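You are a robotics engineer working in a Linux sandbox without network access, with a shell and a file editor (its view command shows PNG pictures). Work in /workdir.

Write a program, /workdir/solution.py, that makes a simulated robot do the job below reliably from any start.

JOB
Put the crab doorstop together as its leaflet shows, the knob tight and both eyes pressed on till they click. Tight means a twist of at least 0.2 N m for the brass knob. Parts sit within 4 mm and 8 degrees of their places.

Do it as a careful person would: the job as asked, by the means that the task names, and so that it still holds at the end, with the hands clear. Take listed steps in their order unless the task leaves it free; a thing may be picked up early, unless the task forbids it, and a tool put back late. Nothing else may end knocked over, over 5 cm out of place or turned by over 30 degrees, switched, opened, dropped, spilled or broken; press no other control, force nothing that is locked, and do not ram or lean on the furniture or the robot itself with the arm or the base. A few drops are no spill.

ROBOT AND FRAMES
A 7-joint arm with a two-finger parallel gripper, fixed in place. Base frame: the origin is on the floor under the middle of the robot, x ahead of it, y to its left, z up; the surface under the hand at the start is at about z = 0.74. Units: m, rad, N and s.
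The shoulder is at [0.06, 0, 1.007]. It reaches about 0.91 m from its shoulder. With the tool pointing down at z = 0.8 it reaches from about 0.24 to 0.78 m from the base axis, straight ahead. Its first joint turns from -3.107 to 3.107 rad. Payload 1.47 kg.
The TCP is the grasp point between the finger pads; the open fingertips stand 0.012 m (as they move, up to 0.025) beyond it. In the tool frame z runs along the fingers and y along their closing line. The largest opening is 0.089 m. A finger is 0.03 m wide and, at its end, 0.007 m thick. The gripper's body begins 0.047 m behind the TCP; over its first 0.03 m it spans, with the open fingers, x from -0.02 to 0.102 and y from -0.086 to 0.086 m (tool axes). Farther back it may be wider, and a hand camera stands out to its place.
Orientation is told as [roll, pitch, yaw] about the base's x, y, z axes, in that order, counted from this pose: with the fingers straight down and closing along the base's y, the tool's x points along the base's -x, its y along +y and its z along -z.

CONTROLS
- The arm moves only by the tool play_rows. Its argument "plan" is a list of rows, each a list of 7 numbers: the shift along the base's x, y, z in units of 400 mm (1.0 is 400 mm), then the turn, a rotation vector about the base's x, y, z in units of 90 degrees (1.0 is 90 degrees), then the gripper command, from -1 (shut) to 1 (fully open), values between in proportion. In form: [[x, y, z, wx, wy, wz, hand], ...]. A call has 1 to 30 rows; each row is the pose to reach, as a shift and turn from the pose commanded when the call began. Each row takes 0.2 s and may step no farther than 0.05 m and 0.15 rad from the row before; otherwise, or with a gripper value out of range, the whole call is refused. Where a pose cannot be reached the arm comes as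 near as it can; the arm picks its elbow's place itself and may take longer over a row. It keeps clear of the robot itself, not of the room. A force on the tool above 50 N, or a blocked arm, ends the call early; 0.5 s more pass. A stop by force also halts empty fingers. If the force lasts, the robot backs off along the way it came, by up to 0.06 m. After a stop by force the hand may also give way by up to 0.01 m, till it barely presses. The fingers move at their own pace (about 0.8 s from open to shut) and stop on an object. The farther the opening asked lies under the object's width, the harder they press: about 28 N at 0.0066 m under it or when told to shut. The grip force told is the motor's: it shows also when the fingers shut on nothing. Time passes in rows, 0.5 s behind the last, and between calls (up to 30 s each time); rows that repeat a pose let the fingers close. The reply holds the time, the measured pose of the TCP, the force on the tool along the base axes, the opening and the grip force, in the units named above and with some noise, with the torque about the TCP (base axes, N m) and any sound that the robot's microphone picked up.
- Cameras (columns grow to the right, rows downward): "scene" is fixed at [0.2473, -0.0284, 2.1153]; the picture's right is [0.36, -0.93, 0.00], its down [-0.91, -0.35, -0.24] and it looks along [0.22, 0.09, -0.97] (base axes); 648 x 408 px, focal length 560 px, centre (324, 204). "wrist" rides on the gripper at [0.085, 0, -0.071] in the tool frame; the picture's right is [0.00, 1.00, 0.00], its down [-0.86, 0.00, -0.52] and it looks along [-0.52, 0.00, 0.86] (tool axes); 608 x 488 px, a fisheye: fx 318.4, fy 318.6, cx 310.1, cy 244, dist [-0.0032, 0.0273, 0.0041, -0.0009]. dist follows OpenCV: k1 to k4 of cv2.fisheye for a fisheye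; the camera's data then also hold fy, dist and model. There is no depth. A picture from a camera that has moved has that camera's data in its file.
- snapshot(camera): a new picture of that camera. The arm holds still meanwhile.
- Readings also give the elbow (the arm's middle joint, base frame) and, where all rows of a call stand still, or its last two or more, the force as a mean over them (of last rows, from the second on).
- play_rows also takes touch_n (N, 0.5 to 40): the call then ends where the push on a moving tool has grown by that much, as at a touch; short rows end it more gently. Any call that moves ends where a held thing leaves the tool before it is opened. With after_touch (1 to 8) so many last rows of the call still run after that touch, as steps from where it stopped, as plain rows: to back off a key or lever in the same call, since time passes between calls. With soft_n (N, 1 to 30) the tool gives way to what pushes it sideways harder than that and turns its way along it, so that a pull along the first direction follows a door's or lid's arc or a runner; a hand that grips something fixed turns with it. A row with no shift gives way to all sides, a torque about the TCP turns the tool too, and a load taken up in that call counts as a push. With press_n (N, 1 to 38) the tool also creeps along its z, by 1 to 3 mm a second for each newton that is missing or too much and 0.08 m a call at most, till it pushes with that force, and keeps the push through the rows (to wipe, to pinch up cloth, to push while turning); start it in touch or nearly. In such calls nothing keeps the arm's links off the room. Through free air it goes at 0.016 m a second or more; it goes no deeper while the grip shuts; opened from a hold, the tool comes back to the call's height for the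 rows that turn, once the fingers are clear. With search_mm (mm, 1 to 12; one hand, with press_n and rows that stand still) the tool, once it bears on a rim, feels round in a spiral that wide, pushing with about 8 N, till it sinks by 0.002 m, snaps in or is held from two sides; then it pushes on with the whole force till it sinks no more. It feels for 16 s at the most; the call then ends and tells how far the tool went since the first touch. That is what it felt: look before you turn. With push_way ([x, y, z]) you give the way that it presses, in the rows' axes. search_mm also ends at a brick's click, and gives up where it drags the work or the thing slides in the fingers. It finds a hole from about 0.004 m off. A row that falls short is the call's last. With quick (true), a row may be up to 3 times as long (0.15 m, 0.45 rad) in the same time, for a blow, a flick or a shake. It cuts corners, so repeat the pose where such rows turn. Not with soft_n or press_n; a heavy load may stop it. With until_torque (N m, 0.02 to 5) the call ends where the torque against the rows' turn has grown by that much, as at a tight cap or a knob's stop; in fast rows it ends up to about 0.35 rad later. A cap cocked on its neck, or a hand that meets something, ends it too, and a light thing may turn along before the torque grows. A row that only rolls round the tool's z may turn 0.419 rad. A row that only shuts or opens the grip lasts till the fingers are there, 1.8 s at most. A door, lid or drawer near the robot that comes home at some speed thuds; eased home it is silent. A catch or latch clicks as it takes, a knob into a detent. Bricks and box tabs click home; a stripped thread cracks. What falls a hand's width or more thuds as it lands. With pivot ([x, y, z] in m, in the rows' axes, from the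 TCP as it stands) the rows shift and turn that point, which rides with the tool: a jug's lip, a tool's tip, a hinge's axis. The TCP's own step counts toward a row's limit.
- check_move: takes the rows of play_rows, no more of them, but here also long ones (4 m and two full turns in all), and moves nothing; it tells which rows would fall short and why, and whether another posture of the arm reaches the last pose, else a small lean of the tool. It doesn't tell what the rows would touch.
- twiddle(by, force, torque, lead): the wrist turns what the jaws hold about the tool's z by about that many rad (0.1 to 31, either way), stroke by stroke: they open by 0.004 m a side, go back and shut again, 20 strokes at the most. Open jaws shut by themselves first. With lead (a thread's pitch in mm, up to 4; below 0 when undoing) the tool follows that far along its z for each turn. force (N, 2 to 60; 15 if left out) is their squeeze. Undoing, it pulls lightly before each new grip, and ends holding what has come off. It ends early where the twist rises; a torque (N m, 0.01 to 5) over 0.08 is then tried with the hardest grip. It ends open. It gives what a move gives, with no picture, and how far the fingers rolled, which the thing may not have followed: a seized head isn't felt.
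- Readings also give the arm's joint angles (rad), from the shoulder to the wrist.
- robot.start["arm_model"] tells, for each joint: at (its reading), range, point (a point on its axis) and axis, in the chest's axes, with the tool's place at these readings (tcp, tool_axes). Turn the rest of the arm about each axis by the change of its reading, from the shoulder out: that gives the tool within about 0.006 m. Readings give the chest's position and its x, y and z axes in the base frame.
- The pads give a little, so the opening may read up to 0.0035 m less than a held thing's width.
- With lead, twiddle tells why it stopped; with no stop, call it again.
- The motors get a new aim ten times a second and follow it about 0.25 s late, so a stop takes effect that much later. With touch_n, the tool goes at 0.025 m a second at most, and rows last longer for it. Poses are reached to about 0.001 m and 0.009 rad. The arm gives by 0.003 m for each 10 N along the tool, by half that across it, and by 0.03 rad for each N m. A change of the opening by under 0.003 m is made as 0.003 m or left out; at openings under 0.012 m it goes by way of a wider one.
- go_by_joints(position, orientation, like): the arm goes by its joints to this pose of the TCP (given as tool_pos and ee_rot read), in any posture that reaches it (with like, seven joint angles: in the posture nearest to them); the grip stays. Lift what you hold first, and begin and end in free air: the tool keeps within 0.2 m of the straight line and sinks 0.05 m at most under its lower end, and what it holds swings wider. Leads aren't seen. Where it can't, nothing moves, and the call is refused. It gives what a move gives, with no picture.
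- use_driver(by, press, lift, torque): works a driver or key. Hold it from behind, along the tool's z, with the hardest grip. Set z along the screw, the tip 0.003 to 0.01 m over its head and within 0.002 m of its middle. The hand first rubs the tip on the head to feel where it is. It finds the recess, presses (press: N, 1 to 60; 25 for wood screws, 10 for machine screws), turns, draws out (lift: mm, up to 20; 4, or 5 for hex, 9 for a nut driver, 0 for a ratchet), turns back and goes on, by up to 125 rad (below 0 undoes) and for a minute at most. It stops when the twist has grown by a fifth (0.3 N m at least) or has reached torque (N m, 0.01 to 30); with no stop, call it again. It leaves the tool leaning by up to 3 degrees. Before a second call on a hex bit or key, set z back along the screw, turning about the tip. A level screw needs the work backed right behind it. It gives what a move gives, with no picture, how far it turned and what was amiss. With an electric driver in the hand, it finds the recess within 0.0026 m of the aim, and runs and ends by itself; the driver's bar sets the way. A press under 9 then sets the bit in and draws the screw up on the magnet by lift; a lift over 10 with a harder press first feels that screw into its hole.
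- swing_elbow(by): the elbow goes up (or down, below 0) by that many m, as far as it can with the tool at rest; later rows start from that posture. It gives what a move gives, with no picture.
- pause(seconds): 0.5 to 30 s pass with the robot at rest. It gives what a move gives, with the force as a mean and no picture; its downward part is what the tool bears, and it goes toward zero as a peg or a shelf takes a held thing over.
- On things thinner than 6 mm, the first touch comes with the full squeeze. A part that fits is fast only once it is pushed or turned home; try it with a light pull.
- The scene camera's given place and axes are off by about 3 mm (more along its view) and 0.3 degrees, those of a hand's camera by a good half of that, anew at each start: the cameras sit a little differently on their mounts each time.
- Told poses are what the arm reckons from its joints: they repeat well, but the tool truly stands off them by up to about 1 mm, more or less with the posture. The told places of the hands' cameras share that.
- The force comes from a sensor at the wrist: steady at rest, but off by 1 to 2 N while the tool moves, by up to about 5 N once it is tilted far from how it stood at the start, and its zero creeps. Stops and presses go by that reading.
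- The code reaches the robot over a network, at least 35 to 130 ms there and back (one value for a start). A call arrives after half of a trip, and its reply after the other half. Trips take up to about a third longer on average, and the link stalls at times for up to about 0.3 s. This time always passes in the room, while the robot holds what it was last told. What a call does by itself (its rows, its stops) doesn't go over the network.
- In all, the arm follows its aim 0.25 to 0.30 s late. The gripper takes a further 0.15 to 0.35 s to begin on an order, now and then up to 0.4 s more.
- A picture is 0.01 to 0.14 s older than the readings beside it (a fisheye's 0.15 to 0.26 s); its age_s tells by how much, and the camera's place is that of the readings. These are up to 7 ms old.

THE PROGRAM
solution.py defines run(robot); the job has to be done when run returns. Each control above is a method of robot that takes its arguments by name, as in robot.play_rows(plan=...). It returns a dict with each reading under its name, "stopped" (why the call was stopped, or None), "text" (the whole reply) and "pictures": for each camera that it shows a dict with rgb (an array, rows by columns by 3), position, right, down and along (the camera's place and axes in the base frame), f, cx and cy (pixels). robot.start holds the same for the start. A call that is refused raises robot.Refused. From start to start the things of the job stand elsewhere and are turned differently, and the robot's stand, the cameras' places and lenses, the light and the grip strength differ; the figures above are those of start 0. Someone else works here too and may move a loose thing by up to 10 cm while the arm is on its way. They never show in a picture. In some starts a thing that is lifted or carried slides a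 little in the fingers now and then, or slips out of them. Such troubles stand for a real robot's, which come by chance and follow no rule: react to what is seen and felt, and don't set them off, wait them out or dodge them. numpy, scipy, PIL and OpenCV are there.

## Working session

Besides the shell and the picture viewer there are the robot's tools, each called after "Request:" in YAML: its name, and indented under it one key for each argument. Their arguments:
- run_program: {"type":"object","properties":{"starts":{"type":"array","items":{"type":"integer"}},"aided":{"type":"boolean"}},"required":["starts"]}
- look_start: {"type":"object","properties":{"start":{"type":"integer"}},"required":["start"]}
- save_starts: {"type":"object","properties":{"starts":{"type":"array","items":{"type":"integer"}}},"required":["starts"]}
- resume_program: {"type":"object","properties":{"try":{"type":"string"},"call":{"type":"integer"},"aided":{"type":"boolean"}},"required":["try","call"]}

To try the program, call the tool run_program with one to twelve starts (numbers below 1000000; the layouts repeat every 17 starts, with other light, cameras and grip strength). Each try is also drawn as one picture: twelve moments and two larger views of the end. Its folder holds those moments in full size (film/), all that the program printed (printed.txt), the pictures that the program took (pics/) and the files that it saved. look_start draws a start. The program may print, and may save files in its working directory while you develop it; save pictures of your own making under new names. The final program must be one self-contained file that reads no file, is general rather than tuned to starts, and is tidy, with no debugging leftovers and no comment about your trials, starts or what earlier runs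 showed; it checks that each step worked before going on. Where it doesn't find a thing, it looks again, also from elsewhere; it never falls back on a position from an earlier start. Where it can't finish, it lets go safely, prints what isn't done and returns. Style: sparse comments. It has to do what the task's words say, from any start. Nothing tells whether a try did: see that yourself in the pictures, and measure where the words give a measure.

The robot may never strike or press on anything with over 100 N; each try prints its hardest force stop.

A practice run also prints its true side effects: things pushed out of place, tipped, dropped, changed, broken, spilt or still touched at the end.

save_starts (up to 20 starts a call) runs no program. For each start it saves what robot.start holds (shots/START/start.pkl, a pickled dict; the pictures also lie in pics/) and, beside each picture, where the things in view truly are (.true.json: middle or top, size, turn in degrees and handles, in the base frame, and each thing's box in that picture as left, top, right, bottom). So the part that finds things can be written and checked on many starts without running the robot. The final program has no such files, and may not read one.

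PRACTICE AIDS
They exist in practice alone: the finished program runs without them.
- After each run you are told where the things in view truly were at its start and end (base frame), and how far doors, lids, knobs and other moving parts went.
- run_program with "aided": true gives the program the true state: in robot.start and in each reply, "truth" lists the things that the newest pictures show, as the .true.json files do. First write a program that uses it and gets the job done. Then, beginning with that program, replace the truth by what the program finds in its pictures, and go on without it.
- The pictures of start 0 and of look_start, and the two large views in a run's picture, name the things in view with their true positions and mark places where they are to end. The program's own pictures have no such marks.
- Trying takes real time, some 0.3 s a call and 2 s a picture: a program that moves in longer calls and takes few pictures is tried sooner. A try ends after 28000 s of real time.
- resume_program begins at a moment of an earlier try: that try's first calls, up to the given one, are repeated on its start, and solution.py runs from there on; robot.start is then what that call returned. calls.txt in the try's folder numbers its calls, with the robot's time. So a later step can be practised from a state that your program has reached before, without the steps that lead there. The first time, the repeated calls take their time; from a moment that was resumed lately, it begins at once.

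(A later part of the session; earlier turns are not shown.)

```bash
cd /workdir; cat src/b_see.py
```

```text
# ---------------------------------------------------------------- seeing

# log(red / green) and log(blue / green), less those of the table's wood
COLOURS = {'wood': (0.03, -0.05), 'belly': (-0.145, 0.17), 'paper': (-0.22, 0.36), 'shell': (-0.32, -0.15),
           'knob': (0.07, -0.75), 'leg': (-0.62, 0.75), 'paddle': (0.42, -0.55), 'pincer': (0.8, 0.17),
           'teal': (-0.8, 0.2)}
GLOSSY = {'paddle': (0.34, -0.1), 'pincer': (0.45, 0.2), 'shell': (-0.28, 0.02)}
LABEL = {name: k for k, name in enumerate([*COLOURS, 'eye', 'shade'])}
LOOKS_AS_BIG_AS = {'leg': 1500, 'paddle': 1800, 'pincer': 2500, 'shell': 14000, 'knob': 800, 'eye': 280}
GRIPPER_ROW = 432


def log_colour(rgb):
    level = np.log(cv2.GaussianBlur(rgb.astype(np.float32), (0, 0), 0.8) + 6)
    return np.dstack([level[..., 0] - level[..., 1], level[..., 2] - level[..., 1], level[..., 1]])


class View:
    """One picture of the wrist camera."""

    def __init__(self, picture, gap, wood, mount_error):
        self.rgb = picture['rgb']
        self.told = np.eye(4)
        axes = np.array([picture['right'], picture['down'], picture['along']], float).T
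        self.told[:3, :3] = Rotation.from_matrix(axes).as_matrix()
        self.told[:3, 3] = np.array(picture['position']) * 1000 - (0, 0, TABLE)
        self.frame = self.told @ mount_error
        self.tool = self.told @ inv(CAMERA_MOUNT)
        self.fingers = hand(self.tool, gap)[0]
        self.load = []
        self.focal = np.array([picture['f'], picture['fy']])
        self.centre = np.array([picture['cx'], picture['cy']])
        self.bend = np.r_[picture['dist'][::-1], 1]
        self.size = np.array(self.rgb.shape[1::-1])
        colour = log_colour(self.rgb)
        chroma = colour[..., :2] - wood
        misfit = [((chroma - c) ** 2).sum(-1) for c in np.float32([*COLOURS.values(), *GLOSSY.values()])]
        self.labels = np.array([LABEL[name] for name in (*COLOURS, *GLOSSY)])[np.argmin(misfit, 0)]
        woody = colour[..., 2][self.labels == LABEL['wood']]
        level = np.percentile(woody if woody.size > 2000 else colour[..., 2], 70)
        self.dark = dark = level - colour[..., 2]
        grey = np.isin(self.labels, (LABEL['belly'], LABEL['paper']))
        shade = (grey & (dark > 0.6)) | ((self.labels == LABEL['wood']) & (dark > 0.8))
        blackness = dark + 1.2 * (chroma[..., 1] - chroma[..., 0])
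        peak = cv2.dilate(cv2.erode(np.where(shade, blackness, 0), np.ones((3, 3))), np.ones((19, 19)))
        self.labels[shade] = LABEL['shade']
        self.labels[shade & (peak > 1.3) & (np.maximum(dark, blackness) > 0.55 * np.minimum(peak, 2))] = LABEL['eye']
        self.image = cv2.GaussianBlur(self.rgb.astype(np.float32), (0, 0), 0.6) * np.float32(110 / np.exp(level))

    @property
    def eye(self):
        return self.frame[:3, 3]

    def project(self, points):
        local = (points - self.eye) @ self.frame[:3, :3]
        side = np.hypot(local[..., 0], local[..., 1]) + 1e-9
        angle = np.arctan2(side, local[..., 2])
        return local[..., :2] * (angle * np.polyval(self.bend, angle ** 2) / side)[..., None] * self.focal + self.centre

    def unproject(self, pixels, height):
        flat = (np.asarray(pixels, float) - self.centre) / self.focal
        angle = radius = norm(flat, axis=-1, keepdims=True) + 1e-9
        for _ in range(8):
            angle = radius / np.polyval(self.bend, angle ** 2)
        ray = np.concatenate([flat * np.sin(angle) / radius, np.cos(angle)], -1) @ self.frame[:3, :3].T
        return self.eye + ray * (height - self.eye[2]) / np.minimum(ray[..., 2:], -1e-3)

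    def within(self, pixels, border=4):
        return ((pixels > border).all(-1) & (pixels[..., 0] < self.size[0] - 1 - border)
                & (pixels[..., 1] < GRIPPER_ROW) & (norm(pixels - self.centre, axis=-1) < 340))

    def coloured(self, kind):
        """Where the picture has the kind's colour. In shadow, the belly is as grey as paper."""
        return (self.labels == LABEL.get(kind, 0)) | ((self.labels == LABEL['paper']) & (kind == 'belly'))

    def lookup(self, layer, pixels):
        index = np.clip(pixels.round().astype(int), 0, self.size - 1)
        return layer[index[..., 1], index[..., 0]]

    def silhouette(self, things, origin=(0, 0), size=None):
        mask = np.zeros((self.size if size is None else size)[::-1], np.uint8)
        for thing in things:
            for corners in [thing.shape.cloud] if thing.kind == 'leaflet' else thing.shape.corners:
                pixels = np.int32((self.project(moved(thing.pose, corners)) - origin) * 8)
                cv2.fillConvexPoly(mask, cv2.convexHull(pixels), 1, shift=3)
        return mask

    def hidden(self, points, things, margin):
        hidden = np.zeros(len(points), bool)
        rays = points - self.eye
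        length = norm(rays, axis=1)
        for thing in things:
            to_middle = thing.middle - self.eye
            along = np.clip(rays @ to_middle / length ** 2, 0, 1)
            near = ~hidden & (norm(rays * along[:, None] - to_middle, axis=1) < thing.shape.radius + 2)
            if near.any():
                back = inv(thing.pose)
                hidden[near] = thing.shape.hides(moved(back, points[near]), moved(back, self.eye), margin)
        return hidden

    def edges(self, thing, others):
        """The ends of the thing's edges that show here, in its own frame."""
        shape = thing.shape
        sight = moved(inv(thing.pose), self.eye) - shape.ends.mean(1)
        facing = (shape.faces @ (sight / norm(sight, axis=1)[:, None])[..., None])[..., 0]
        ends = shape.ends[np.where(shape.smooth, facing.prod(1) < 0,
                                   (facing.max(1) > 0.05) & (abs(facing - 0.02).min(1) > 0.04))]
        pixels = self.project(moved(thing.pose, ends))
        ends = ends[self.within(pixels).all(1) & (norm(pixels[:, 0] - pixels[:, 1], axis=1) > 1.5)]
        probes = moved(thing.pose, np.array([[0.8, 0.2], [0.2, 0.8]]) @ ends).reshape(-1, 3)
        hidden = self.hidden(probes, [thing], -0.2) | self.hidden(probes, [self.fingers, *others], 0.6)
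        return ends[~hidden.reshape(-1, 2).any(1)]

    def across(self, ends):
        """Unit normals and lengths of edges, in the picture."""
        pixels = self.project(ends)
        way = pixels[:, 1] - pixels[:, 0]
        length = norm(way, axis=1) + 1e-9
        return way[:, ::-1] * (-1, 1) / length[:, None], length

    def measure(self, ends, reach):
        """Where the picture has each edge, within reach pixels: point, normal, weight, offset."""
        normal, length = self.across(ends)
        t = np.linspace(0.15, 0.85, 5)
        pixels = self.project(np.c_[1 - t, t] @ ends)
        steps = np.arange(-reach - 1, reach + 1.01, 0.25)
        grid = np.float32(pixels[:, :, None] + normal[:, None, None] * steps[:, None]).reshape(-1, len(steps), 2)
        profile = cv2.remap(self.image, grid, None, cv2.INTER_CUBIC, borderMode=cv2.BORDER_REPLICATE)
        profile = profile.reshape(len(ends), len(t), -1, 3).mean(1)
        slope, steps = norm(profile[:, 4:] - profile[:, :-4], axis=2), steps[3:-3]
        before, here, after = slope[:, :-2], slope[:, 1:-1], slope[:, 2:]
        merit = ((here > before) & (here >= after)) * here * np.exp(-0.5 * (steps / (0.8 * reach)) ** 2)
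        best = np.arange(len(ends)), merit.argmax(1)
        a, b, c = before[best], here[best], after[best]
        found = merit[best] > 2
        offset = steps[best[1]] + found * 0.125 * (a - c) / np.minimum(a - 2 * b + c, -1e-6)
        weight = found * np.sqrt(np.minimum(length, 12) / 12) * b / (b + 8)
        return pixels[:, 2] + normal * offset[:, None], normal, weight, np.where(found & (b > 3), offset, 99)

    def structure(self):
        dx, dy = (cv2.Sobel(self.image, cv2.CV_32F, k, 1 - k) / 8 for k in (1, 0))
        return cv2.GaussianBlur(np.dstack([(dx * dx).sum(2), (dx * dy).sum(2), (dy * dy).sum(2)]), (0, 0), 1.3)

    def shows(self, thing, others):
        """The share of the thing's edges that are there, and of its outline that has its colour."""
        ends = self.edges(thing, others)
        if len(ends) < 6:
            return 0.0, 0.0
        edges = np.mean(abs(self.measure(moved(thing.pose, ends), 2)[3]) < 1.1)
        inside = np.argwhere(cv2.erode(self.silhouette([thing])[:GRIPPER_ROW], np.ones((3, 3))))[:, ::-1]
        inside = inside[::len(inside) // 300 + 1]
        inside = inside[~self.hidden(self.unproject(inside, thing.middle[2]), [self.fingers, *others], 1)]
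        colour = np.mean(self.lookup(self.coloured(thing.kind), inside)) if len(inside) else 0.0
        return float(edges), float(colour)

    def bore(self, thing):
        """A knob's outline is alike either way up: 1 if its dark bore bears this pose out, -1 if it belies it."""
        if thing.kind != 'knob':
            return 0
        scale = self.focal[0] / norm(thing.middle - self.eye)
        spots = np.vstack([ring(r, r, 0, 1 + 3 * r) for r in range(0, 12, 2)])[:, :2]
        spots = self.project(thing.middle) + scale * spots
        around = self.lookup(self.dark, spots[:, None] + scale * ring(6.5, 6.5, 0, 10)[:, :2])
        depth = self.lookup(self.dark, spots) - np.percentile(around, 85, axis=1)
        mouth = thing.pose[:3, 3]
        facing = thing.pose[:3, 2] @ (mouth - self.eye) / norm(mouth - self.eye)
        if depth.max() < 0.8:
            return -1 if facing > 0.7 else 0
        return 1 if facing > 0 and norm(spots[depth.argmax()] - self.project(mouth)) < 5 * scale else -1


def fit(views, thing, others, place, spread, reaches, guess=None):
    """Least squares on edges. place(x) gives the thing's pose in each view; spread is x's prior."""
    x = np.zeros(len(spread)) if guess is None else guess
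    for reach in reaches:
        seen = []
        for k, (view, frame) in enumerate(zip(views, place(x))):
            ends = view.edges(thing.at(frame), others)
            if len(ends):
                seen.append((k, ends.mean(1), *view.measure(moved(frame, ends), reach)[:3]))
        if not seen:
            break

        def errors(y):
            frames = place(y)
            return np.concatenate([((views[k].project(moved(frames[k], points)) - pixels) * normal).sum(1) * weight
                                   for k, points, pixels, normal, weight in seen]) / 0.25

        error = errors(x)
        slope = np.array([(errors(x + step) - error) / 0.01 for step in np.eye(len(x)) * 0.01]).T
        change = np.zeros(len(x))
        for _ in range(8):
            trust = 1 / (1 + ((error + slope @ change) / max(1, reach / 2)) ** 2)
            change = -np.linalg.solve((slope.T * trust) @ slope + np.diag(spread ** -2.0),
                                      (slope.T * trust) @ error + x / spread ** 2)
        x = x + change
    return x


def search(view, thing, others, about, spread):
    """The offset, in the frame about, that brings the thing's edges best onto the picture's."""
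    ends = moved(thing.pose, view.edges(thing, others))
    best = np.zeros((1, 6))
    if len(ends) < 6:
        return best[0]
    ends = ends[::len(ends) // 120 + 1]
    nx, ny = view.across(ends)[0].T
    points = moved(inv(about), ends.mean(1))
    draws = np.random.default_rng(0).normal(size=(1500, 6))
    for scale in (1, 0.3, 0.1):
        offsets = np.vstack([best, np.resize(best, draws.shape) + draws * spread * scale])
        frames = about @ poses(offsets)
        pixels = view.project(points @ frames[:, :3, :3].transpose(0, 2, 1) + frames[:, None, :3, 3])
        xx, xy, yy = np.moveaxis(view.lookup(view.structure, pixels), -1, 0)
        across = np.maximum(xx * nx ** 2 + 2 * xy * nx * ny + yy * ny ** 2, 0)
        strength = np.maximum(np.sqrt(across) - np.sqrt(np.maximum(xx + yy - across, 0)), 0)
        merit = (strength / (strength + 4)).mean(1) - 0.004 * ((offsets / spread) ** 2).sum(1)
        best = offsets[np.argsort(-merit)[:10]]
    return best[0]


def locate(view, thing, others, spread, about=None):
    """The thing, at the pose near its present one that matches the picture."""
    spread = np.array(spread, float)
    if about is None:
        about = pose(*thing.middle, rz=heading(thing.pose))
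    local = inv(about) @ thing.pose

    def place(x):
        return [about @ pose(*x) @ local]

    guess = search(view, thing, others, about, spread)
    return thing.at(place(fit([view], thing, others, place, spread, (4, 2.5, 1.5, 1.5), guess))[0])


def recognise(view, thing, others, spreads, about=None):
    """The thing as this picture has it, sought ever more widely; None if it is not there."""
    merit, best = 0.4 if thing.kind in ROUND else 0.48, None
    for spread in spreads:
        found = locate(view, thing, others, spread, about)
        edges, colour = view.shows(found, others)
        if colour > 0.35 and edges > merit + 0.1 and view.bore(found) >= 0:
            merit, best = edges, found
        if merit > 0.75:
            break
    return best


def match(view, mask, thing, pixel, reach):
    """Slides the thing's silhouette over a mask, about a pixel: the best score and its pose."""
    frame = pose(*(view.unproject(pixel, thing.middle[2]) - thing.middle)) @ thing.pose
    thing = thing.at(frame)
    outline = view.project(moved(frame, np.vstack(thing.shape.corners)))
    origin = np.floor(outline.min(0)).astype(int) - 6
    size = np.ceil(outline.max(0)).astype(int) + 7 - origin
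    inner = view.silhouette([thing], origin, size)
    border = cv2.dilate(inner, np.ones((9, 9))) - cv2.dilate(inner, np.ones((3, 3)))
    template = np.float32(inner / inner.sum() - 0.7 * border / border.sum())
    shift = np.float32([[1, 0, reach - origin[0]], [0, 1, reach - origin[1]]])
    scores = cv2.matchTemplate(cv2.warpAffine(mask, shift, tuple(size + 2 * reach)), template, cv2.TM_CCORR)
    _, score, _, corner = cv2.minMaxLoc(scores)
    pixel = pixel + np.array(corner) - reach
    return score, pixel, pose(*(view.unproject(pixel, thing.middle[2]) - thing.middle)) @ frame


def spot(view, kind, rest, others):
    """Every thing of this kind that a picture from above shows in this resting pose, with its score."""
    covered = cv2.dilate(view.silhouette([view.fingers, *view.load]), np.ones((13, 13)))
    covered |= view.silhouette([t for t in others if t.kind in (kind, 'leaflet') or kind == 'eye'])
    mask = np.float32(view.coloured(kind) & (covered == 0))
    mask[GRIPPER_ROW:] = 0
    shape = shape_of(kind)
    guesses = [Thing(kind, pose(rz=yaw) @ rest) for yaw in ([0] if kind in ROUND else range(0, 360, 10))]
    left = cv2.morphologyEx(np.uint8(mask), cv2.MORPH_OPEN, np.ones((4, 4)))
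    found = []
    for _ in range(25):
        count, blobs, stats, centres = cv2.connectedComponentsWithStats(left)
        if count < 2:
            break
        k = 1 + stats[1:, cv2.CC_STAT_AREA].argmax()
        blob, pixel = blobs == k, centres[k]
        left[blob] = 0
        where = view.unproject(pixel, 15)
        radius = shape.radius * view.focal[0] / norm(where - view.eye)
        if not on_bench(where) or not 0.06 < blob.sum() / radius ** 2 < 4:
            continue
        for reach in (0.5, 0.15):
            tried = sorted((match(view, mask, guess, pixel, int(reach * radius) + 2) for guess in guesses),
                           key=lambda result: -result[0])
            pixel = tried[0][1]
        rivals = []
        for score, _, frame in tried:
            if score > max(0.45, tried[0][0] - 0.2) and all(apart(frame, r)[1] > 60 for _, r in rivals):
                rivals.append((score, frame))
        ranked = []
        for score, frame in rivals[:3]:
            thing = locate(view, Thing(kind, frame), others, (2.5, 2.5, 0.01, 0.01, 0.01, 4))
            edges, colour = view.shows(thing, others)
            ranked.append((min(edges, colour + 0.2) + 0.3 * score, thing))
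        merit, thing = max(ranked, key=lambda result: result[0], default=(0, None))
        if merit > 0.82:
            found.append((merit, thing))
            taken = cv2.dilate(view.silhouette([thing]), np.ones((5, 5))) > 0
            mask[taken] = 0
            left[taken] = 0
            if (blob & taken).any():
                left[blob & ~taken] = 1
    return found


def evidence(view, kind, others):
    """Per pixel: 1 where the kind's colour is not accounted for, -1 where it cannot be, else near 0."""
    alike = view.silhouette([t for t in others if t.kind in (kind, 'leaflet')])
    layer = np.where(view.labels == LABEL[kind], 1.0 - cv2.dilate(alike, np.ones((3, 3))),
                     0.7 * view.silhouette([t for t in others if t.kind != 'board']) - 1)
    blind = cv2.dilate(view.silhouette([view.fingers, *view.load]), np.ones((13, 13))) > 0
    blind |= ~view.within(np.dstack(np.meshgrid(*map(np.arange, view.size))))
    return np.float32(np.where(blind, 0, layer))


def patches(view, kind, others):
    """Where a picture has unaccounted patches of the kind's colour, and how odd they would be for the part."""
    mask = cv2.morphologyEx(np.uint8(evidence(view, kind, others) > 0.5), cv2.MORPH_OPEN, np.ones((4, 4)))
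    count, blobs, stats, centres = cv2.connectedComponentsWithStats(mask)
    for k in range(1, count):
        place = view.unproject(centres[k], 15)
        size = stats[k, cv2.CC_STAT_AREA] * (norm(place - view.eye) / view.focal[0]) ** 2 / LOOKS_AS_BIG_AS[kind]
        if on_bench(place) and 0.1 < size < 4:
            paleness = max(0, 1.3 - np.median(view.dark[blobs == k])) if kind == 'eye' else 0
            yield place, abs(math.log(size)) + 5 * paleness


def likely_poses(views, layers, kind, near):
    """Poses in which a part near this place would show its colour where the pictures have it."""
    def support(places):
        return np.mean([view.lookup(layer, view.project(places)) for view, layer in zip(views, layers)], 0)

    def score(frames):
        placed = points @ frames[:, :3, :3].transpose(0, 2, 1) + frames[:, None, :3, 3]
        return support(placed).mean(1) + 0.05 * np.minimum(placed[..., 2].min(1) + 1, 0)

    shape, rng = shape_of(kind), np.random.default_rng(0)
    reach = shape.radius + 16
    room = np.mgrid[-reach:reach:3, -reach:reach:3, 2:80:3].reshape(3, -1).T + (*near[:2], 0)
    room = room[support(room) > 0.6]
    if len(room) < 10:
        return
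    points = shape.middle + rng.uniform(-1, 1, (60000, 3)) * np.ptp(shape.cloud, axis=0) / 2
    points = points[abs(shape.distance(points) + 1) < 0.6][:150]
    centre = points.mean(0)
    families = [(np.array([pose(rz=yaw) @ rest for yaw in range(0, 360, 10)]), np.array([1, 1, 0, 0, 0, 1]), 2)
                for rest in RESTS[kind]]
    # Colour says little of how a round part is turned, so all turns of it are kept.
    draws, keep, turn = (200, 40, 0) if kind in ROUND else (5000, 8, 2)
    families.append((poses(np.c_[np.zeros((draws, 3)), Rotation.random(draws, 0).as_rotvec() / DEG]), np.ones(6), keep))
    for frames, free, count in families:
        frames[:, :3, 3] += (room.mean(0) - frames[:, :3, :3] @ centre - frames[:, :3, 3]) * free[:3]
        frames = frames[np.argsort(-score(frames))[:6 * count]]
        for scale in (6, 6, 4, 4, 3, 3, 2, 2, 1, 1):
            steps = np.vstack([np.zeros(6), rng.normal(size=(40, 6))]) * free * scale * np.repeat((1, turn), 3)
            trials = np.array([nudged(frame, centre, steps) for frame in frames])
            frames = trials[np.arange(len(frames)), score(trials.reshape(-1, 4, 4)).reshape(len(frames), -1).argmax(1)]
        rivals = []
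        for frame in frames[np.argsort(-score(frames))]:
            possible = kind != 'shell' or tilt(frame) < 60
            if possible and len(rivals) < count and all(unlike(kind, frame, rival) for rival in rivals):
                rivals.append(frame)
                yield frame, free


def seek(views, kind, near, others):
    """A part that lies about in any way, from several pictures of it; None if it is not there."""
    def overlap(view, layer, thing):
        inside = view.silhouette([thing]) > 0
        around = cv2.dilate(np.uint8(inside), np.ones((15, 15))) > inside
        hits = (layer[inside] > 0.5).sum()
        return hits / (hits + 1 - layer[inside].clip(max=0).sum() + (layer[around] > 0.5).sum())

    def settle(frame, free):
        def place(x):
            return [nudged(frame, centre, x[None])[0]] * len(views)

        x = fit(views, Thing(kind, frame), others, place, free * (3, 3, 3, 6, 6, 6) + 0.01, (6, 4, 2.5, 1.5, 1.5))
        thing = Thing(kind, place(x)[0])
        merits = [view.shows(thing, others)[0] + overlap(view, layer, thing) + 0.3 * view.bore(thing)
                  for view, layer in zip(views, layers) if len(view.edges(thing, others)) >= 6]
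        return sum(merits) / max(2, len(merits)) / 2 + 0.02 * (free.sum() < 6), thing

    layers = [cv2.GaussianBlur(evidence(view, kind, others), (0, 0), 1.0) for view in views]
    centre, rng = shape_of(kind).middle, np.random.default_rng(0)
    ranked = [settle(frame, free) for frame, free in likely_poses(views, layers, kind, near)]
    for count in (3, 2, 1):
        ranked = sorted(ranked, key=lambda result: -result[0])[:count]
        for k, (_, thing) in enumerate(ranked):
            starts = nudged(thing.pose, centre, rng.normal(size=(5, 6)) * (1.5, 1.5, 3, 5, 5, 3))
            ranked[k] = max([ranked[k]] + [settle(start, np.ones(6)) for start in starts], key=lambda result: result[0])
    if not ranked or ranked[0][0] < 0.72:
        return None
    return rested(ranked[0][1])


def on_bench(point):
    return 250 < point[0] < 950 and -420 < point[1] < 475


class Ground:
    """A chart of where the table is bare or bears only known things."""
    CELL = 4
    SPOTS = np.moveaxis(np.mgrid[300:900:CELL, -440:520:CELL, 0:1], 0, -1)[:, :, 0]

    def __init__(self, views, things):
        known = np.zeros(self.SPOTS.shape[:2], bool)
        for view in views:
            covered = cv2.dilate(view.silhouette(things), np.ones((9, 9))) > 0
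            pixels = view.project(self.SPOTS)
            known |= view.within(pixels) & view.lookup(covered | (view.labels == LABEL['wood']), pixels)
        self.known = cv2.medianBlur(np.uint8(known), 3)

    def cells(self, points):
        return ((points[..., :2] - self.SPOTS[0, 0, :2]) / self.CELL).round().astype(np.int32)

    def lookup(self, chart, points):
        cells = np.clip(self.cells(points), 0, np.array(chart.shape) - 1)
        return chart[cells[..., 0], cells[..., 1]]

    def gaps(self, things):
        """A chart of the distance to these things and to unknown ground."""
        free = self.known.copy()
        free[[0, -1]] = free[:, [0, -1]] = 0
        for thing in things:
            for corners in thing.shape.corners:
                cv2.fillConvexPoly(free, cv2.convexHull(self.cells(moved(thing.pose, corners))[:, ::-1]), 0)
        return cv2.distanceTransform(free, cv2.DIST_L2, 5) * self.CELL


def find_leaflet(views):
    """The leaflet's stand, from the line where paper meets wood."""
    points = []
    for view in views:
        paper = cv2.erode(np.uint8(view.coloured('belly')), np.ones((5, 5)))
        rim = cv2.dilate(paper, np.ones((3, 3))) > paper
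        rim &= cv2.dilate(np.uint8(view.labels == LABEL['wood']), np.ones((9, 9))) > 0
        pixels = np.argwhere(rim)[:, ::-1]
        points.append(view.unproject(pixels[view.within(pixels)], 0))
    points = np.vstack(points)
    points = points[(abs(points[:, 0] - 800) < 300) & (abs(points[:, 1]) < 450)]
    best = np.zeros((0, 3)), None
    for yaw in np.arange(-40, 40, 0.5):
        local = moved(pose(rz=-yaw), points)
        counts, stops = np.histogram(local[:, 0], np.arange(300, 1300, 1.5))
        line = local[abs(local[:, 0] - stops[np.convolve(counts, np.ones(3), 'same').argmax()] - 0.75) < 2.5]
        if len(line) > len(best[0]):
            best = line, yaw
    line, yaw = best
    if len(line) < 150:
        return None
    return Thing('leaflet', pose(rz=yaw) @ pose(np.median(line[:, 0]), np.percentile(line[:, 1], (2, 98)).mean()))


def racked(part):
    return part.kind in LIMBS and tilt(part.pose) < 5 and abs(part.pose[2, 3] - RAIL) < 2.5


def find_boards(limbs, views, others):
    """The peg boards under these limbs. Where end pins are empty, the board's own edges decide."""
    boards = []
    while limbs:
        hubs = moved(inv(limbs[0].pose), [limb.pose[:3, 3] for limb in limbs])
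        row = (abs(hubs[:, 0]) < 6 + 0.15 * abs(hubs[:, 1])) & (abs(hubs[:, 1]) < 4.4 * PIN_PITCH)
        group = [limb for limb, inside in zip(limbs, row) if inside]
        limbs = [limb for limb, inside in zip(limbs, row) if not inside]
        pins = (hubs[row, 1] / PIN_PITCH).round()
        hubs = np.array([limb.pose[:3, 3] for limb in group])
        way = np.mean([limb.pose[:3, 0] for limb in group], 0) + 0.3 * np.cross((pins - pins.mean()) @ hubs, (0, 0, 1)) / 35
        frame = pose(*hubs.mean(0)[:2], rz=math.atan2(way[1], way[0]) / DEG)
        options = [Thing('board', frame @ pose(y=(middle - pins.mean()) * PIN_PITCH))
                   for middle in np.arange(pins.max() - 2, pins.min() + 3)]
        view = min(views, key=lambda v: norm(v.eye - frame[:3, 3]))
        boards += sorted(options, key=lambda board: -view.shows(board, others)[0])[:1]
    return boards


def calibrate(views, belly):
    """The error of the camera's mounting, and the belly's pose, from views all round the belly."""
    def place(x):
        frame = belly.pose @ pose(x[6], x[7], rz=x[8])
        return [view.frame @ inv(view.told @ pose(*x[:6])) @ pose(*slack) @ frame
                for view, slack in zip(views, x[9:].reshape(-1, 3))]

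    def errors(x):
        now = [view.project(moved(frame, marks)) for view, frame in zip(views, place(x))]
        return np.r_[np.ravel(now) - np.ravel(pixels), x / spread]

    spread = np.r_[2, 2, 3, 0.3, 0.3, 0.3, 5, 5, 3, np.full(3 * len(views), 0.3)]
    marks = ring(80, 56, PLATE, 8)
    pixels = [view.project(moved(locate(view, belly, [], (4, 4, 2, 0.2, 0.2, 2)).pose, marks)) for view in views]
    x = least_squares(errors, np.zeros(len(spread)), loss='soft_l1').x
    x = fit(views, belly, [], place, spread, (4, 3, 2, 1.5, 1.5), x)
    return pose(*x[:6]), belly.pose @ pose(x[6], x[7], rz=x[8])
```

```bash
cd /workdir; cat src/c_arm.py src/d_grip.py
```

```text
# ---------------------------------------------------------------- moving

SHOULDER = np.array([60.0, 0.0, 267.0])
HOME = pose(450, 0, 260, rz=180) @ FINGERS_DOWN


def bearing(frame):
    return math.atan2(frame[1, 3], frame[0, 3] - SHOULDER[0]) / DEG


def unpack(tool):
    """Position, swing away from the vertical and yaw, unwrapped as the last joint needs it."""
    axis = np.cross((0, 0, -1), tool[:3, 2])
    swing = axis / (norm(axis) + 1e-12) * math.atan2(norm(axis), -tool[2, 2]) / DEG
    yaw = heading(pose(0, 0, 0, *-swing) @ tool @ FINGERS_DOWN)
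    return np.r_[tool[:3, 3], swing[:2], bearing(tool) + (yaw - bearing(tool)) % 360]


def pack(state):
    return pose(*state[:5]) @ pose(rz=state[5]) @ FINGERS_DOWN


def between(start, end, step=45.0):
    """Tool poses from start to end, a row apart."""
    a, b = unpack(start), unpack(end)
    count = math.ceil(max(norm((b - a)[:3]) / step, (norm((b - a)[3:5]) + abs(b - a)[5]) / 8, 1))
    return [pack(state) for state in np.linspace(a, b, count + 1)[1:]]


def batches(frames):
    """As many rows at a time as turn the tool by less than half a turn."""
    return [frames[k:k + 21] for k in range(0, len(frames), 21)]


def wrist(tool):
    """Where the wrist's axes cross."""
    shoulder = moved(inv(tool), SHOULDER)
    return moved(tool, (*shoulder[:2] * 76 / norm(shoulder[:2]), -247))


def stretch(tool):
    """How far the wrist is from the shoulder; the straight arm spans 649."""
    return norm(wrist(tool) - SHOULDER)


def in_reach(tool):
    _, y, z = wrist(tool)
    return (abs(y) < 460 and z > 90 and 230 < stretch(tool) < 640 and 230 < stretch(backed(tool, 55)) < 645
            and 12 < unpack(tool)[5] - bearing(tool) < 348)


def drawn_in(tool):
    """The pose, moved towards the robot as far as the arm's length calls for."""
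    while stretch(tool) > 645.5:
        tool = pose(*moved(pose(rz=bearing(tool)), (-1, 0, 0))) @ tool
    return tool


def aloft(tool):
    return drawn_in(raised(tool, max(0, 230 - tool[2, 3])))


class Arm:
    def __init__(self, robot):
        self.robot = robot
        self.opening = FULL_OPENING
        self.sounds = ''
        self.note(robot.start, True)

    def note(self, reading, rebase):
        """Takes in a reply. With rebase, later moves count from the measured pose."""
        self.reading = reading
        self.sounds += str(reading.get('heard', ''))
        self.gap = reading['finger_gap'] * 1000
        self.tool = np.eye(4)
        self.tool[:3, :3] = Rotation.from_euler('xyz', reading['ee_rot']).as_matrix() @ FINGERS_DOWN[:3, :3]
        self.tool[:3, 3] = np.array(reading['tool_pos']) * 1000 - (0, 0, TABLE)
        if rebase:
            self.aim = self.tool

    def swing(self, tool):
        """Goes to a pose in free air by the joints, into an easy posture if there is a way."""
        goal = {'position': ((tool[:3, 3] + (0, 0, TABLE)) / 1000).tolist(),
                'orientation': Rotation.from_matrix((tool @ FINGERS_DOWN)[:3, :3]).as_euler('xyz').tolist()}
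        for posture in ({'like': [bearing(tool) * DEG, -0.3, 0, 1.9, 0, 1.3, 0]}, {}):
            with contextlib.suppress(self.robot.Refused):
                return self.note(self.robot.go_by_joints(**goal, **posture), True)
        raise Trouble('the arm finds no way')

    def contorted(self):
        joints = np.array(self.reading['joint angles']) / DEG
        return abs(joints[0] - bearing(self.tool)) > 75 or joints[5] < -10

    def rest(self, seconds):
        self.note(self.robot.pause(seconds=seconds), True)

    def plan(self, frames):
        return np.array([[*(frame[:3, 3] - self.aim[:3, 3]) / 400,
                          *Rotation.from_matrix(frame[:3, :3] @ self.aim[:3, :3].T).as_rotvec() / (90 * DEG),
                          2 * self.opening / FULL_OPENING - 1] for frame in frames]).tolist()

    def play(self, frames, **options):
        """Goes through these tool poses; tells whether it was stopped on the way."""
        for rows in batches(frames):
            reading = self.robot.play_rows(plan=self.plan(rows), **options)
            self.aim = rows[-1]
            stopped = bool(reading['stopped']) or 'out of reach' in reading['text']
            self.note(reading, stopped)
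            if stopped:
                return True
        return False

    def follow(self, frames):
        if self.play(frames):
            raise Trouble(f"the arm stopped: {self.reading['stopped'] or 'out of reach'}")

    def glide(self, frames):
        """Follows these poses while the arm's posture allows it; tells whether it got through."""
        for rows in batches(frames):
            if 'fall short' in self.robot.check_move(plan=self.plan(rows))['text']:
                return False
            self.follow(rows)
        return True

    def move(self, tool, step=45.0):
        self.follow(between(self.aim, tool, step))

    def steer(self, tool):
        """Moves, then corrects what the arm falls short by."""
        for _ in range(3):
            self.aim = self.tool
            self.follow(between(self.aim, tool, 15) + [tool])
            distance, angle = apart(self.tool, tool)
            if distance < 0.35 and angle < 0.35:
                break
        self.aim = self.tool

    def feel(self, tool, force, step=1.5):
        """Moves slowly; tells whether it met this force."""
        return self.play(between(self.aim, tool, step) + [tool], touch_n=force)

    def lift(self, height, limit):
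        """Goes up; tells whether the tool came free with less than this pull."""
        return not self.feel(drawn_in(raised(self.aim, height)), limit, 5)

    def grip(self, opening):
        self.opening = min(opening, FULL_OPENING)
        self.play([self.aim] * 2)

    def press(self, force):
        """Pushes straight down, yielding sideways so that nothing jams."""
        self.play([self.aim] * 12, press_n=force, soft_n=1, push_way=[0, 0, -1])
        self.aim = self.tool

    def grope(self):
        """Feels round for the pin under the held part."""
        self.play([self.aim] * 12, press_n=6, search_mm=5, push_way=[0, 0, -1])
        self.aim = self.tool

    def twist(self, angle, torque):
        """Screws what is between the fingers; tells by how much, and whether it reached the torque."""
        rolled = 0.0
        while abs(angle - rolled) > 1:
            rest = float(np.clip(angle - rolled, -31, 31))
            self.note(self.robot.twiddle(by=rest, lead=math.copysign(THREAD_PITCH, angle), torque=torque), True)
            self.opening = self.gap
            text = self.reading['text']
            step = float(re.search(r'fingers rolled: (\S+)', text)[1])
            rolled += step
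            if 'stopped:' in text or abs(step) < 0.5:
                return rolled, 'rose to the torque' in text
        return rolled, False

    def unscrew(self, angle):
        self.twist(-angle, 1)
        self.grip(0)


# ---------------------------------------------------------------- grips

# Where a limb can be pinched: across its faces (x, z), and across its edges (x, z, slope, width).
FACE_SITES = {'leg': [(24, 7), (41, 19), (55, 30), (68, 19), (79, -4)],
              'paddle': [(24, 7), (46, 12), (59, -7), (72, 10), (60, 20)],
              'pincer': [(24, 7), (48, -6), (52, 28), (74, 2), (70, 34)]}
HUB_SITES = [(x, 7, 90, 14) for x in (0, 9, 18.5)]
EDGE_SITES = {'leg': [(37.5, 14, -43, 11.5), (41.5, 18.5, -43, 11.7), (77.5, -2, 14, 10.5), (65, 20, 47, 14.5),
                      (59.5, 25.5, 47, 14.5), *HUB_SITES],
              'paddle': [(64, 13, -43, 40.5), (60, 6, 88, 44), *HUB_SITES],
              'pincer': [(78, 25.5, -31, 57.3), (66, 14, -41, 56.5), (58, 13, 95, 58), *HUB_SITES]}
# How far the fingertips go past a site, and how far it is off the pads' middle.
BITES = [(12, 0), (8, 0), (4.5, 0)] + [(depth, side * (15 - depth)) for depth in (7, 4.5, 3, 1.5) for side in (1, -1)]


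class Grip:
    """The tool's pose in a part's frame. The less awkward, the better it holds."""

    def __init__(self, frame, width, room, awkward):
        self.pose, self.width, self.opening, self.awkward = frame, width, width + room, awkward

    def handy(self, frame):
        """Whether the hand points down enough and is above the table, with the part at this pose."""
        tool = frame @ self.pose
        shapes = hand_shapes(round(self.width))[0], *hand_shapes(round(self.opening))
        return tool[2, 2] < -0.37 and all((shape.cloud @ tool[2, :3]).min() + tool[2, 3] > least
                                          for shape, least in zip(shapes, (0.7, 0, 7)))

    def clears(self, part):
        """Whether the fingers get round the part and meet it only with their pads."""
        tool = part.pose @ self.pose
        return all(clearance(hand(tool, gap), [part], 0) > -0.3 for gap in (self.width + 3, self.opening))


def top_grip(point, floor, width, room, yaw, lean):
    """The hand round a point of an upright part, the lowest fingertip corner at a given height."""
    depth, sin, cos = point[2] - floor, abs(math.sin(lean * DEG)), math.cos(lean * DEG)
    inset = min(15, depth / (2 * sin + 1e-9))
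    back = (depth - inset * sin) / cos
    return Grip(pose(*point, rz=yaw) @ FINGERS_DOWN @ pose(ry=lean)
                @ pose(np.sign(lean) * (15 - inset), 0, back - fingertip(width)), width, room, abs(lean))


@functools.cache
def grips(kind):
    """Ways to take an upright part, the best first."""
    if kind in LIMBS:
        return [top_grip((34, 0, 12), 1, LIMBS[kind][0], 9, 0, lean) for lean in (0, -4, -7, -10, 8, 16, 24)]
    if kind == 'belly':
        return [top_grip((0, 0, 60), 47, 8, 14, yaw, 0) for yaw in (270, 180, 0)]
    if kind == 'shell':
        return [top_grip((0, 0, 21), 12.5, width, 12, yaw, lean) for lean in (0, 7, 14, 21, 28, 35)
                for yaw, width in ((0, 38), (180, 38), (270, 52), (90, 52))]
    point, floor, width, room = ((0, 0, 14), 4.5, 31, 12) if kind == 'knob' else ((0, 0, 17), 3, 15.5, 9)
    return [top_grip(point, floor, width, room, 180 + yaw, lean) for lean in (0, 7, 14, 21, 28, 35, 42)
            for yaw in sorted(range(-150, 151, 30), key=abs)]


@functools.cache
def pinches(kind):
    """Ways to take a part from any side."""
    if kind in LIMBS:
        sites = [(pose(x, 0, z), LIMBS[kind][0]) for x, z in FACE_SITES[kind]]
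        sites += [(pose(x, 0, z, ry=-slope) @ pose(rz=90), width) for x, z, slope, width in EDGE_SITES[kind]]
    elif kind in ROUND:
        height, width, length = (10.5, 31, 23) if kind == 'knob' else (17.2, 15.5, EYE_HEIGHT)
        sites = [(pose(z=height, rz=yaw), width) for yaw in range(0, 180, 15)] + [(pose(z=length / 2, rx=90), length)]
    else:
        return []
    middle = shape_of(kind).cloud.mean(0)
    turns = [pose(ry=angle) @ pose(rz=flip) for angle in range(0, 360, 6) for flip in (0, 180)]
    bites = [(site, width, pose(-aside, 0, depth - fingertip(width)),
              0.4 * norm(site[:3, 3] - middle) + 0.5 * abs(aside) + 2 * (12 - depth))
             for site, width in sites for depth, aside in BITES]
    return [Grip(site @ turn @ bite, width, 8, awkward) for site, width, bite, awkward in bites for turn in turns]


def turning_grips(kind, start, end):
    """The grips that can take a part from one pose to another, whatever its heading, the best first."""
    def cost(grip):
        return grip.awkward + max(180 - tilt(frame @ grip.pose) for frame in (start, end))

    if max(tilt(start), tilt(end)) < 30:
        yield from (grip for grip in grips(kind) if grip.handy(start) and grip.handy(end))
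    handy = [grip for grip in pinches(kind) if grip.handy(start) and grip.handy(end)]
    yield from (grip for grip in sorted(handy, key=cost) if grip.clears(Thing(kind, start)))


def same_pinch(a, b):
    """Whether the fingers close on the same spot and along the same line at two poses of the tool."""
    return abs(a[:3, 1] @ b[:3, 1]) > 0.94 and norm(moved(a, (0, 0, 12)) - moved(b, (0, 0, 12))) < 18


def first(count, items):
    return list(itertools.islice(items, count))
```

```bash
cd /workdir; sed -n 1,380p src/e_job.py
```

```text
# ---------------------------------------------------------------- the job

STEPS = LIMB_SEATS + [('shell', SHELL_SEAT), ('knob', KNOB_SEAT)] + [('eye', seat) for seat in EYE_SEATS]
ORDER = ['leg', 'paddle', 'pincer', 'shell', 'knob', 'eye']
NAMES = {'leg': 'walking leg', 'paddle': 'swimming paddle', 'pincer': 'pincer', 'shell': 'carapace',
         'knob': 'brass knob', 'eye': 'eye', 'belly': 'belly'}
# How far above its seat a part first meets its peg, stud or pin, and how high it may come to rest on it.
ENTRY = {'leg': 13, 'paddle': 13, 'pincer': 13, 'shell': 40, 'knob': 15, 'eye': 8}
LANDING = {'leg': 3, 'paddle': 3, 'pincer': 3, 'shell': 2.5, 'knob': 10, 'eye': 4.5}
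KNOB_TORQUE = 0.3

# How widely a pose is sought: x, y, z and the three turns.
ON_TABLE = [(2.5, 2.5, 0.3, 0.1, 0.1, 2), (5, 5, 4, 3, 6, 5)]
IN_HAND = [(1, 0.5, 0.5, 0.2, 0.2, 0.4), (3, 0.5, 5, 0.4, 8, 0.4), (8, 0.5, 8, 0.4, 20, 0.4)]
IN_PINCH = [(2, 1.5, 1.5, 2, 2, 3), (5, 2, 5, 6, 15, 8)]
ON_SEAT = [(1, 1, 1, 1.5, 1.5, 2), (4, 4, 5, 5, 5, 5)]
CRAB = [(1.5, 1.5, 0.4, 0.01, 0.01, 1), (6, 6, 0.4, 0.01, 0.01, 5)]


def lookout(x, y, z=335.0):
    """The tool pose that puts the camera here, looking straight down."""
    return pose(x, y, z, rz=-90) @ pose(rx=180) @ inv(CAMERA_MOUNT)


LOOKOUTS = [lookout(586, y) for y in (-200, 40, 280)]
MORE_LOOKOUTS = [lookout(*place) for place in ((680, 240, 290), (690, 0, 300), (680, -230, 290),
                                               (480, -120, 300), (480, 130, 300), (560, 380, 300))]


class Bench:
    """What is known of the things on the table, and the looking that finds it out."""

    def __init__(self, robot):
        self.arm = Arm(robot)
        self.wood = self.ground = None
        self.mount_error = np.eye(4)
        self.belly = self.leaflet = None
        self.held = self.in_hand = self.hold = None
        self.parts, self.boards, self.lost, self.fastened = [], [], [], []

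    def things(self, *without):
        every = [self.belly, self.leaflet, *self.boards, *self.parts]
        return [t for t in every if t and t is not self.held and t not in without]

    def loose(self):
        return [part for part in self.parts if part.seat is None and part is not self.held]

    def fitted(self):
        return [part for part in self.parts if part.seat is not None]

    def open_steps(self):
        return [(kind, seat) for kind, seat in STEPS if not any(part.seat is seat for part in self.parts)]

    def sits(self, part, seat):
        error = inv(self.belly.pose @ seat) @ part.pose
        turn = 0 if part.kind in ROUND else abs(heading(error))
        return norm(error[:2, 3]) < 3.2 and -5 < error[2, 3] < 3.2 and max(tilt(error), turn) < 6

    def missing(self, *kinds):
        return sum(kind in kinds for kind, _ in STEPS) - sum(part.kind in kinds for part in self.parts)

    def lose(self, part):
        if part in self.parts:
            self.parts.remove(part)
            self.lost.append(part)

    def moving(self, tool):
        """The hand and its load with the tool at this pose."""
        if self.held:
            return hand(tool, self.hold.width) + [self.held.at(tool @ self.in_hand)]
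        return hand(tool, self.arm.opening)

    def route(self, tool):
        """Up, across and down."""
        start = self.arm.aim
        for height in (125, 150, 180, 220, 260):
            top = [raised(end, max(0, height - end[2, 3])) for end in (start, tool)]
            across = between(*top)
            if all(clearance(self.moving(row), self.things(), 8) >= 8 for row in across):
                break
        up = between(start, top[0], 30) if top[0][2, 3] > start[2, 3] else []
        down = between(top[1], tool, 30) if top[1][2, 3] > tool[2, 3] else []
        return [drawn_in(row) for row in up + across + down]

    def unfold(self):
        if not self.arm.glide(self.route(HOME)):
            self.arm.play(between(self.arm.aim, aloft(self.arm.aim)))
        self.arm.swing(HOME)

    def travel(self, tool):
        """Goes to a pose, by way of other postures if the present one does not lead there."""
        def arrived():
            return self.arm.glide(self.route(tool))

        if (self.arm.contorted() and not self.held) or not arrived():
            self.unfold()
            if not arrived():
                self.arm.swing(aloft(tool))
                if not arrived():
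                    raise Trouble('a pose is out of reach')

    def look(self, tool=None):
        if tool is not None:
            self.travel(tool)
        self.arm.rest(0.8)
        picture = self.arm.robot.snapshot(camera='wrist')['pictures']['wrist']
        if self.wood is None:
            self.wood = np.median(log_colour(picture['rgb'])[60:290, 150:460, :2], (0, 1))
        view = View(picture, self.arm.gap, self.wood, self.mount_error)
        if self.held:
            view.load = [self.held.at(view.tool @ self.in_hand)]
        return view

    def look_round(self, place, height):
        """Three close pictures of a place, from different sides; for a far one the hand leans out."""
        lean = np.clip((norm(place - SHOULDER) - 770) / 3, 0, 40)
        centre = pose(*place[:2], rz=bearing(pose(*place))) @ pose(ry=-lean)
        views = []
        for yaw in (70, 180, 290):
            tool = drawn_in(centre @ pose(z=height, rz=yaw) @ pose(40) @ FINGERS_DOWN)
            while clearance(hand(tool, FULL_OPENING), self.things(), 10) < 10:
                tool = pose(-10, 0, lean / 4) @ tool
            views.append(self.look(tool))
        return views

    def begin(self):
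        """Finds the belly, calibrates the camera on it and finds the parts."""
        views = []
        for tool in LOOKOUTS + MORE_LOOKOUTS:
            views.append(self.look(tool))
            if len(views) >= len(LOOKOUTS):
                self.leaflet = find_leaflet(views)
                bellies = [hit for view in views for hit in spot(view, 'belly', pose(), self.things())]
                if bellies:
                    break
        else:
            raise Trouble('the belly is nowhere to be seen')
        belly = max(bellies, key=lambda hit: hit[0])[1]
        close = self.look_round(belly.middle, 112)
        error, belly.pose = calibrate(views + close, belly)
        for view in views + close:
            view.frame = view.told @ error
        seen = [recognise(view, belly, [], CRAB[:1]) for view in close]
        if not all(thing and apart(thing.pose, belly.pose)[0] < 3 for thing in seen):
            raise Trouble('the belly has moved')
        self.mount_error, self.belly = error, belly
        self.find_parts(views)

    def survey(self):
        views = [self.look(tool) for tool in LOOKOUTS]
        self.leaflet = find_leaflet(views) or self.leaflet
        self.find_crab(views)
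        self.strike_off(self.loose(), views)
        self.find_parts(views)
        if self.anchor() is self.belly and self.strike_off(self.fitted(), views):
            self.find_parts(views)
        for part, (kind, seat) in itertools.product(self.loose(), self.open_steps()):
            secure = kind not in ROUND or any(seat is other for other in self.fastened)
            if part.kind == kind and secure and self.sits(part, seat):
                part.seat = seat

    def strike_off(self, parts, views):
        """Forgets those of the parts that are no longer in their places; tells whether there were any."""
        gone = [part for part in parts if not self.still_there(part, views)]
        for part in gone:
            self.lose(part)
        return bool(gone)

    def still_there(self, part, views):
        for view in sorted(views, key=lambda view: norm(view.eye - part.middle))[:2]:
            others = self.things(part) + view.load
            edges, colour = view.shows(locate(view, part, others, (1, 1, 0.5, 1, 1, 1.5)), others)
            if edges > 0.6 and colour > 0.5:
                return True
        return False

    def find_crab(self, views):
        anchor = self.anchor()
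        try:
            self.track_crab(min(views, key=lambda view: norm(view.eye - self.belly.middle)))
        except Trouble:
            hits = [hit for view in views for hit in spot(view, anchor.kind, pose(z=anchor.pose[2, 3]), [])]
            if not hits:
                raise
            self.put_crab(max(hits, key=lambda hit: hit[0])[1].pose @ inv(anchor.pose))
        view = min(views, key=lambda view: norm(view.eye - self.belly.middle))
        for part in self.fitted():
            edges, colour = view.shows(part, self.things(part) + view.load)
            if 0 < edges < 0.5 and colour < 0.3:
                self.lose(part)

    def find_parts(self, views):
        """Looks for the parts that are not accounted for, from more places if need be."""
        as_laid_out = ORDER if self.ground is None else LIMBS if self.missing(*LIMBS) > 2 else ()
        fresh, searched = views, []
        for tool in MORE_LOOKOUTS + [None]:
            for kind in as_laid_out:
                self.find_laid_out(kind, fresh)
            if self.ground and not self.held:
                for kind in ORDER:
                    self.find_strays(kind, fresh, searched)
            if not self.missing(*ORDER) or self.held or tool is None:
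                break
            fresh = [self.look(tool)]
            views = views + fresh
        limbs = [part for part in self.loose()
                 if racked(part) and all(board.distance(part.pose[:3, 3]) > 4 for board in self.boards)]
        boards = find_boards(limbs, views, self.parts)
        self.boards = boards + [board for board in self.boards if clearance([board], boards) > 0]
        if self.ground is None or not self.missing(*ORDER):
            self.ground, self.lost = Ground(views, self.things(self.leaflet)), []

    def find_laid_out(self, kind, views):
        """Finds limbs on their boards, and other parts that stand on the table."""
        rest = pose(z=RAIL if kind in LIMBS else 0)
        hits = [(merit - norm(thing.middle - view.eye) / 2000, thing) for view in views if self.missing(kind)
                for merit, thing in spot(view, kind, rest, self.things(*self.boards))]
        for _, thing in sorted(hits, key=lambda hit: -hit[0]):
            twin = any(norm(thing.middle - other.middle) < 10 for other in self.things())
            shadow = kind == 'eye' and clearance([thing], filter(racked, self.parts)) < 7
            if self.missing(kind) and not twin and not shadow and clearance([thing], self.things(*self.boards)) > -3:
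                self.parts.append(thing)

    def find_strays(self, kind, views, searched):
        """Takes a close look at the likeliest patches of a missing part's colour."""
        last_seen = [part.middle for part in self.lost if part.kind == kind] or [self.belly.middle]
        leads = [(oddness + min(norm((place - at)[:2]) for at in last_seen) / 100
                  + 2 * (not self.ground.lookup(self.ground.known, place)), place)
                 for view in views if self.missing(kind) for place, oddness in patches(view, kind, self.things())]
        for doubt, place in sorted(leads, key=lambda lead: lead[0]):
            new = all(norm(place - at) > 35 for other, at in searched if other == kind)
            if self.missing(kind) and new and doubt < 5 and len(searched) < 6:
                thing = seek(self.look_round(place, 135), kind, place, self.things())
                if thing:
                    self.parts.append(thing)
                else:
                    searched.append((kind, place))

    def anchor(self):
        """The part by which the crab is best seen."""
        return next((part for part in self.fitted() if part.kind == 'shell'), self.belly)

    def put_crab(self, change):
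        for part in [self.belly, *self.fitted()]:
            part.pose = change @ part.pose

    def track_crab(self, view):
        anchor = self.anchor()
        level = anchor.at(raised(levelled(anchor.pose), 0 if anchor is self.belly else SHELL_SEAT[2, 3]))
        found = recognise(view, level, self.things(anchor) + view.load, CRAB)
        if not found:
            raise Trouble('the crab is not where it was')
        self.put_crab(found.pose @ inv(anchor.pose))

    def check_hold(self):
        if self.arm.gap < 3:
            raise Trouble(f'the {NAMES[self.held.kind]} has slipped from the fingers')

    def track_held(self, view):
        """Measures how the part sits in the fingers."""
        self.check_hold()
        spreads = IN_HAND if self.hold in grips(self.held.kind) else IN_PINCH
        found = recognise(view, view.load[0], [], spreads, view.tool @ pose(z=10))
        if not found:
            raise Trouble(f'the {NAMES[self.held.kind]} cannot be made out in the fingers')
        self.held.pose, self.in_hand, view.load = found.pose, inv(view.tool) @ found.pose, [found]


class Job(Bench):
    def __init__(self, robot):
        super().__init__(robot)
        self.mishaps = []

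    # ------------------------------------------------------------ handling

    def in_the_way(self, part, frame, grip):
        """What keeps the hand from getting at the part, at this pose, with this grip."""
        tool = frame @ grip.pose
        fingers, bodies = zip(hand(tool, grip.width), *(hand(backed(tool, back), grip.opening) for back in (0, 25, 55)))
        others = sorted(self.things(part), key=lambda other: norm(other.middle - tool[:3, 3]))
        return (other for other in others if clearance(fingers, [other], 0.5) < 0.5
                or clearance(bodies, [other], 5) < 5 or other.distance(wrist(tool)) < 70)

    def fits(self, part, frame, grip):
        tool = frame @ grip.pose
        return (grip.handy(frame) and in_reach(tool) and not any(same_pinch(tool, other) for other in self.mishaps)
                and not any(self.in_the_way(part, frame, grip)))

    @contextlib.contextmanager
    def trying(self, tool):
        """Remembers a pose of the hand that led to trouble, so that others are tried first."""
        try:
            yield
        except Trouble:
            self.mishaps.append(tool)
            raise

    def grasp(self, part, grip):
        name = NAMES[part.kind]
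        self.arm.opening = grip.opening
        clear = 55 if part.kind in LIMBS else 42
        view = self.look(backed(part.pose @ grip.pose, clear))
        found = recognise(view, part, self.things(part), ON_TABLE[:1 if part.kind in ROUND else 2])
        if not found:
            self.lose(part)
            raise Trouble(f'the {name} is not where it was')
        part.pose = found.pose
        tool = part.pose @ grip.pose
        self.arm.steer(backed(tool, clear - 6))
        met = self.arm.feel(tool, 6, 5) and apart(self.arm.tool, tool)[0] > 3
        if not met:
            self.arm.grip(0)
        if met or abs(self.arm.gap - grip.width - 0.5) > 3.5 + grip.width / 20:
            self.release(grip)
            self.lose(part)
            raise Trouble(f'the fingers did not get the {name}')

    def pick(self, part, grip):
        with self.trying(part.pose @ grip.pose):
            self.grasp(part, grip)
            self.held, self.hold, part.seat = part, grip, None
            self.in_hand = inv(self.arm.tool) @ part.pose
            self.in_hand[1, 3] = inv(grip.pose)[1, 3]
            if part.kind == 'knob' and norm(part.middle - moved(self.belly.pose, (0, 0, STUD_TOP))) < 9:
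                self.arm.unscrew(45)
            self.lift(12)

    def lift(self, height):
        """Lifts the held part, or lets it go if it is caught."""
        start = self.arm.aim
        if not self.arm.lift(height, 5 if self.held.kind in ROUND else 10):
            self.check_hold()
            self.arm.feel(start, 8)
            name = NAMES[self.held.kind]
            self.let_go()
            raise Caught(f'the {name} is caught')

    def release(self, grip):
        self.arm.grip(grip.opening)
        self.arm.move(drawn_in(backed(self.arm.aim, 40)), 15)

    def let_go(self):
        self.held.pose = self.arm.tool @ self.in_hand
        self.held = None
        self.release(self.hold)

    def set_down(self, frame):
        """Lays the held part on the table."""
        view = self.look(raised(frame @ inv(self.in_hand), 35))
        self.check_hold()
        with contextlib.suppress(Trouble):
            self.track_held(view)
            self.arm.steer(raised(frame @ inv(self.in_hand), 12))
        self.arm.feel(raised(frame @ inv(self.in_hand), -2), 3, 2)
        self.check_hold()
        part = self.held
        self.let_go()
        part.pose = frame

    # ------------------------------------------------------------ making room

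    def footprint(self, frame):
        """Per open limb seat, with the belly at this pose: the limb there and the hand that brings it."""
        return [(kind, [Thing(kind, frame @ seat), *hand(frame @ seat @ grips(kind)[0].pose, 23)])
                for kind, seat in self.open_steps() if kind in LIMBS]

    def room(self, frame, thing):
        """The gap between a thing and what is still to be built on the belly at this pose."""
        stage = ORDER.index(thing.kind) if racked(thing) else len(ORDER)
        built = [t for kind, group in self.footprint(frame) if ORDER.index(kind) <= stage for t in group]
        return clearance(built + [self.belly.at(frame)], [thing], 10)

    def within_reach(self, frame):
        """Whether the arm reaches every open limb seat with the belly at this pose."""
        return all(any(in_reach(pose(4) @ frame @ seat @ grip.pose)
                       and clearance(hand(frame @ seat @ grip.pose, grip.opening), [self.belly.at(frame)]) > 0.5
                       for grip in grips(kind)) for kind, seat in self.open_steps() if kind in LIMBS)
```

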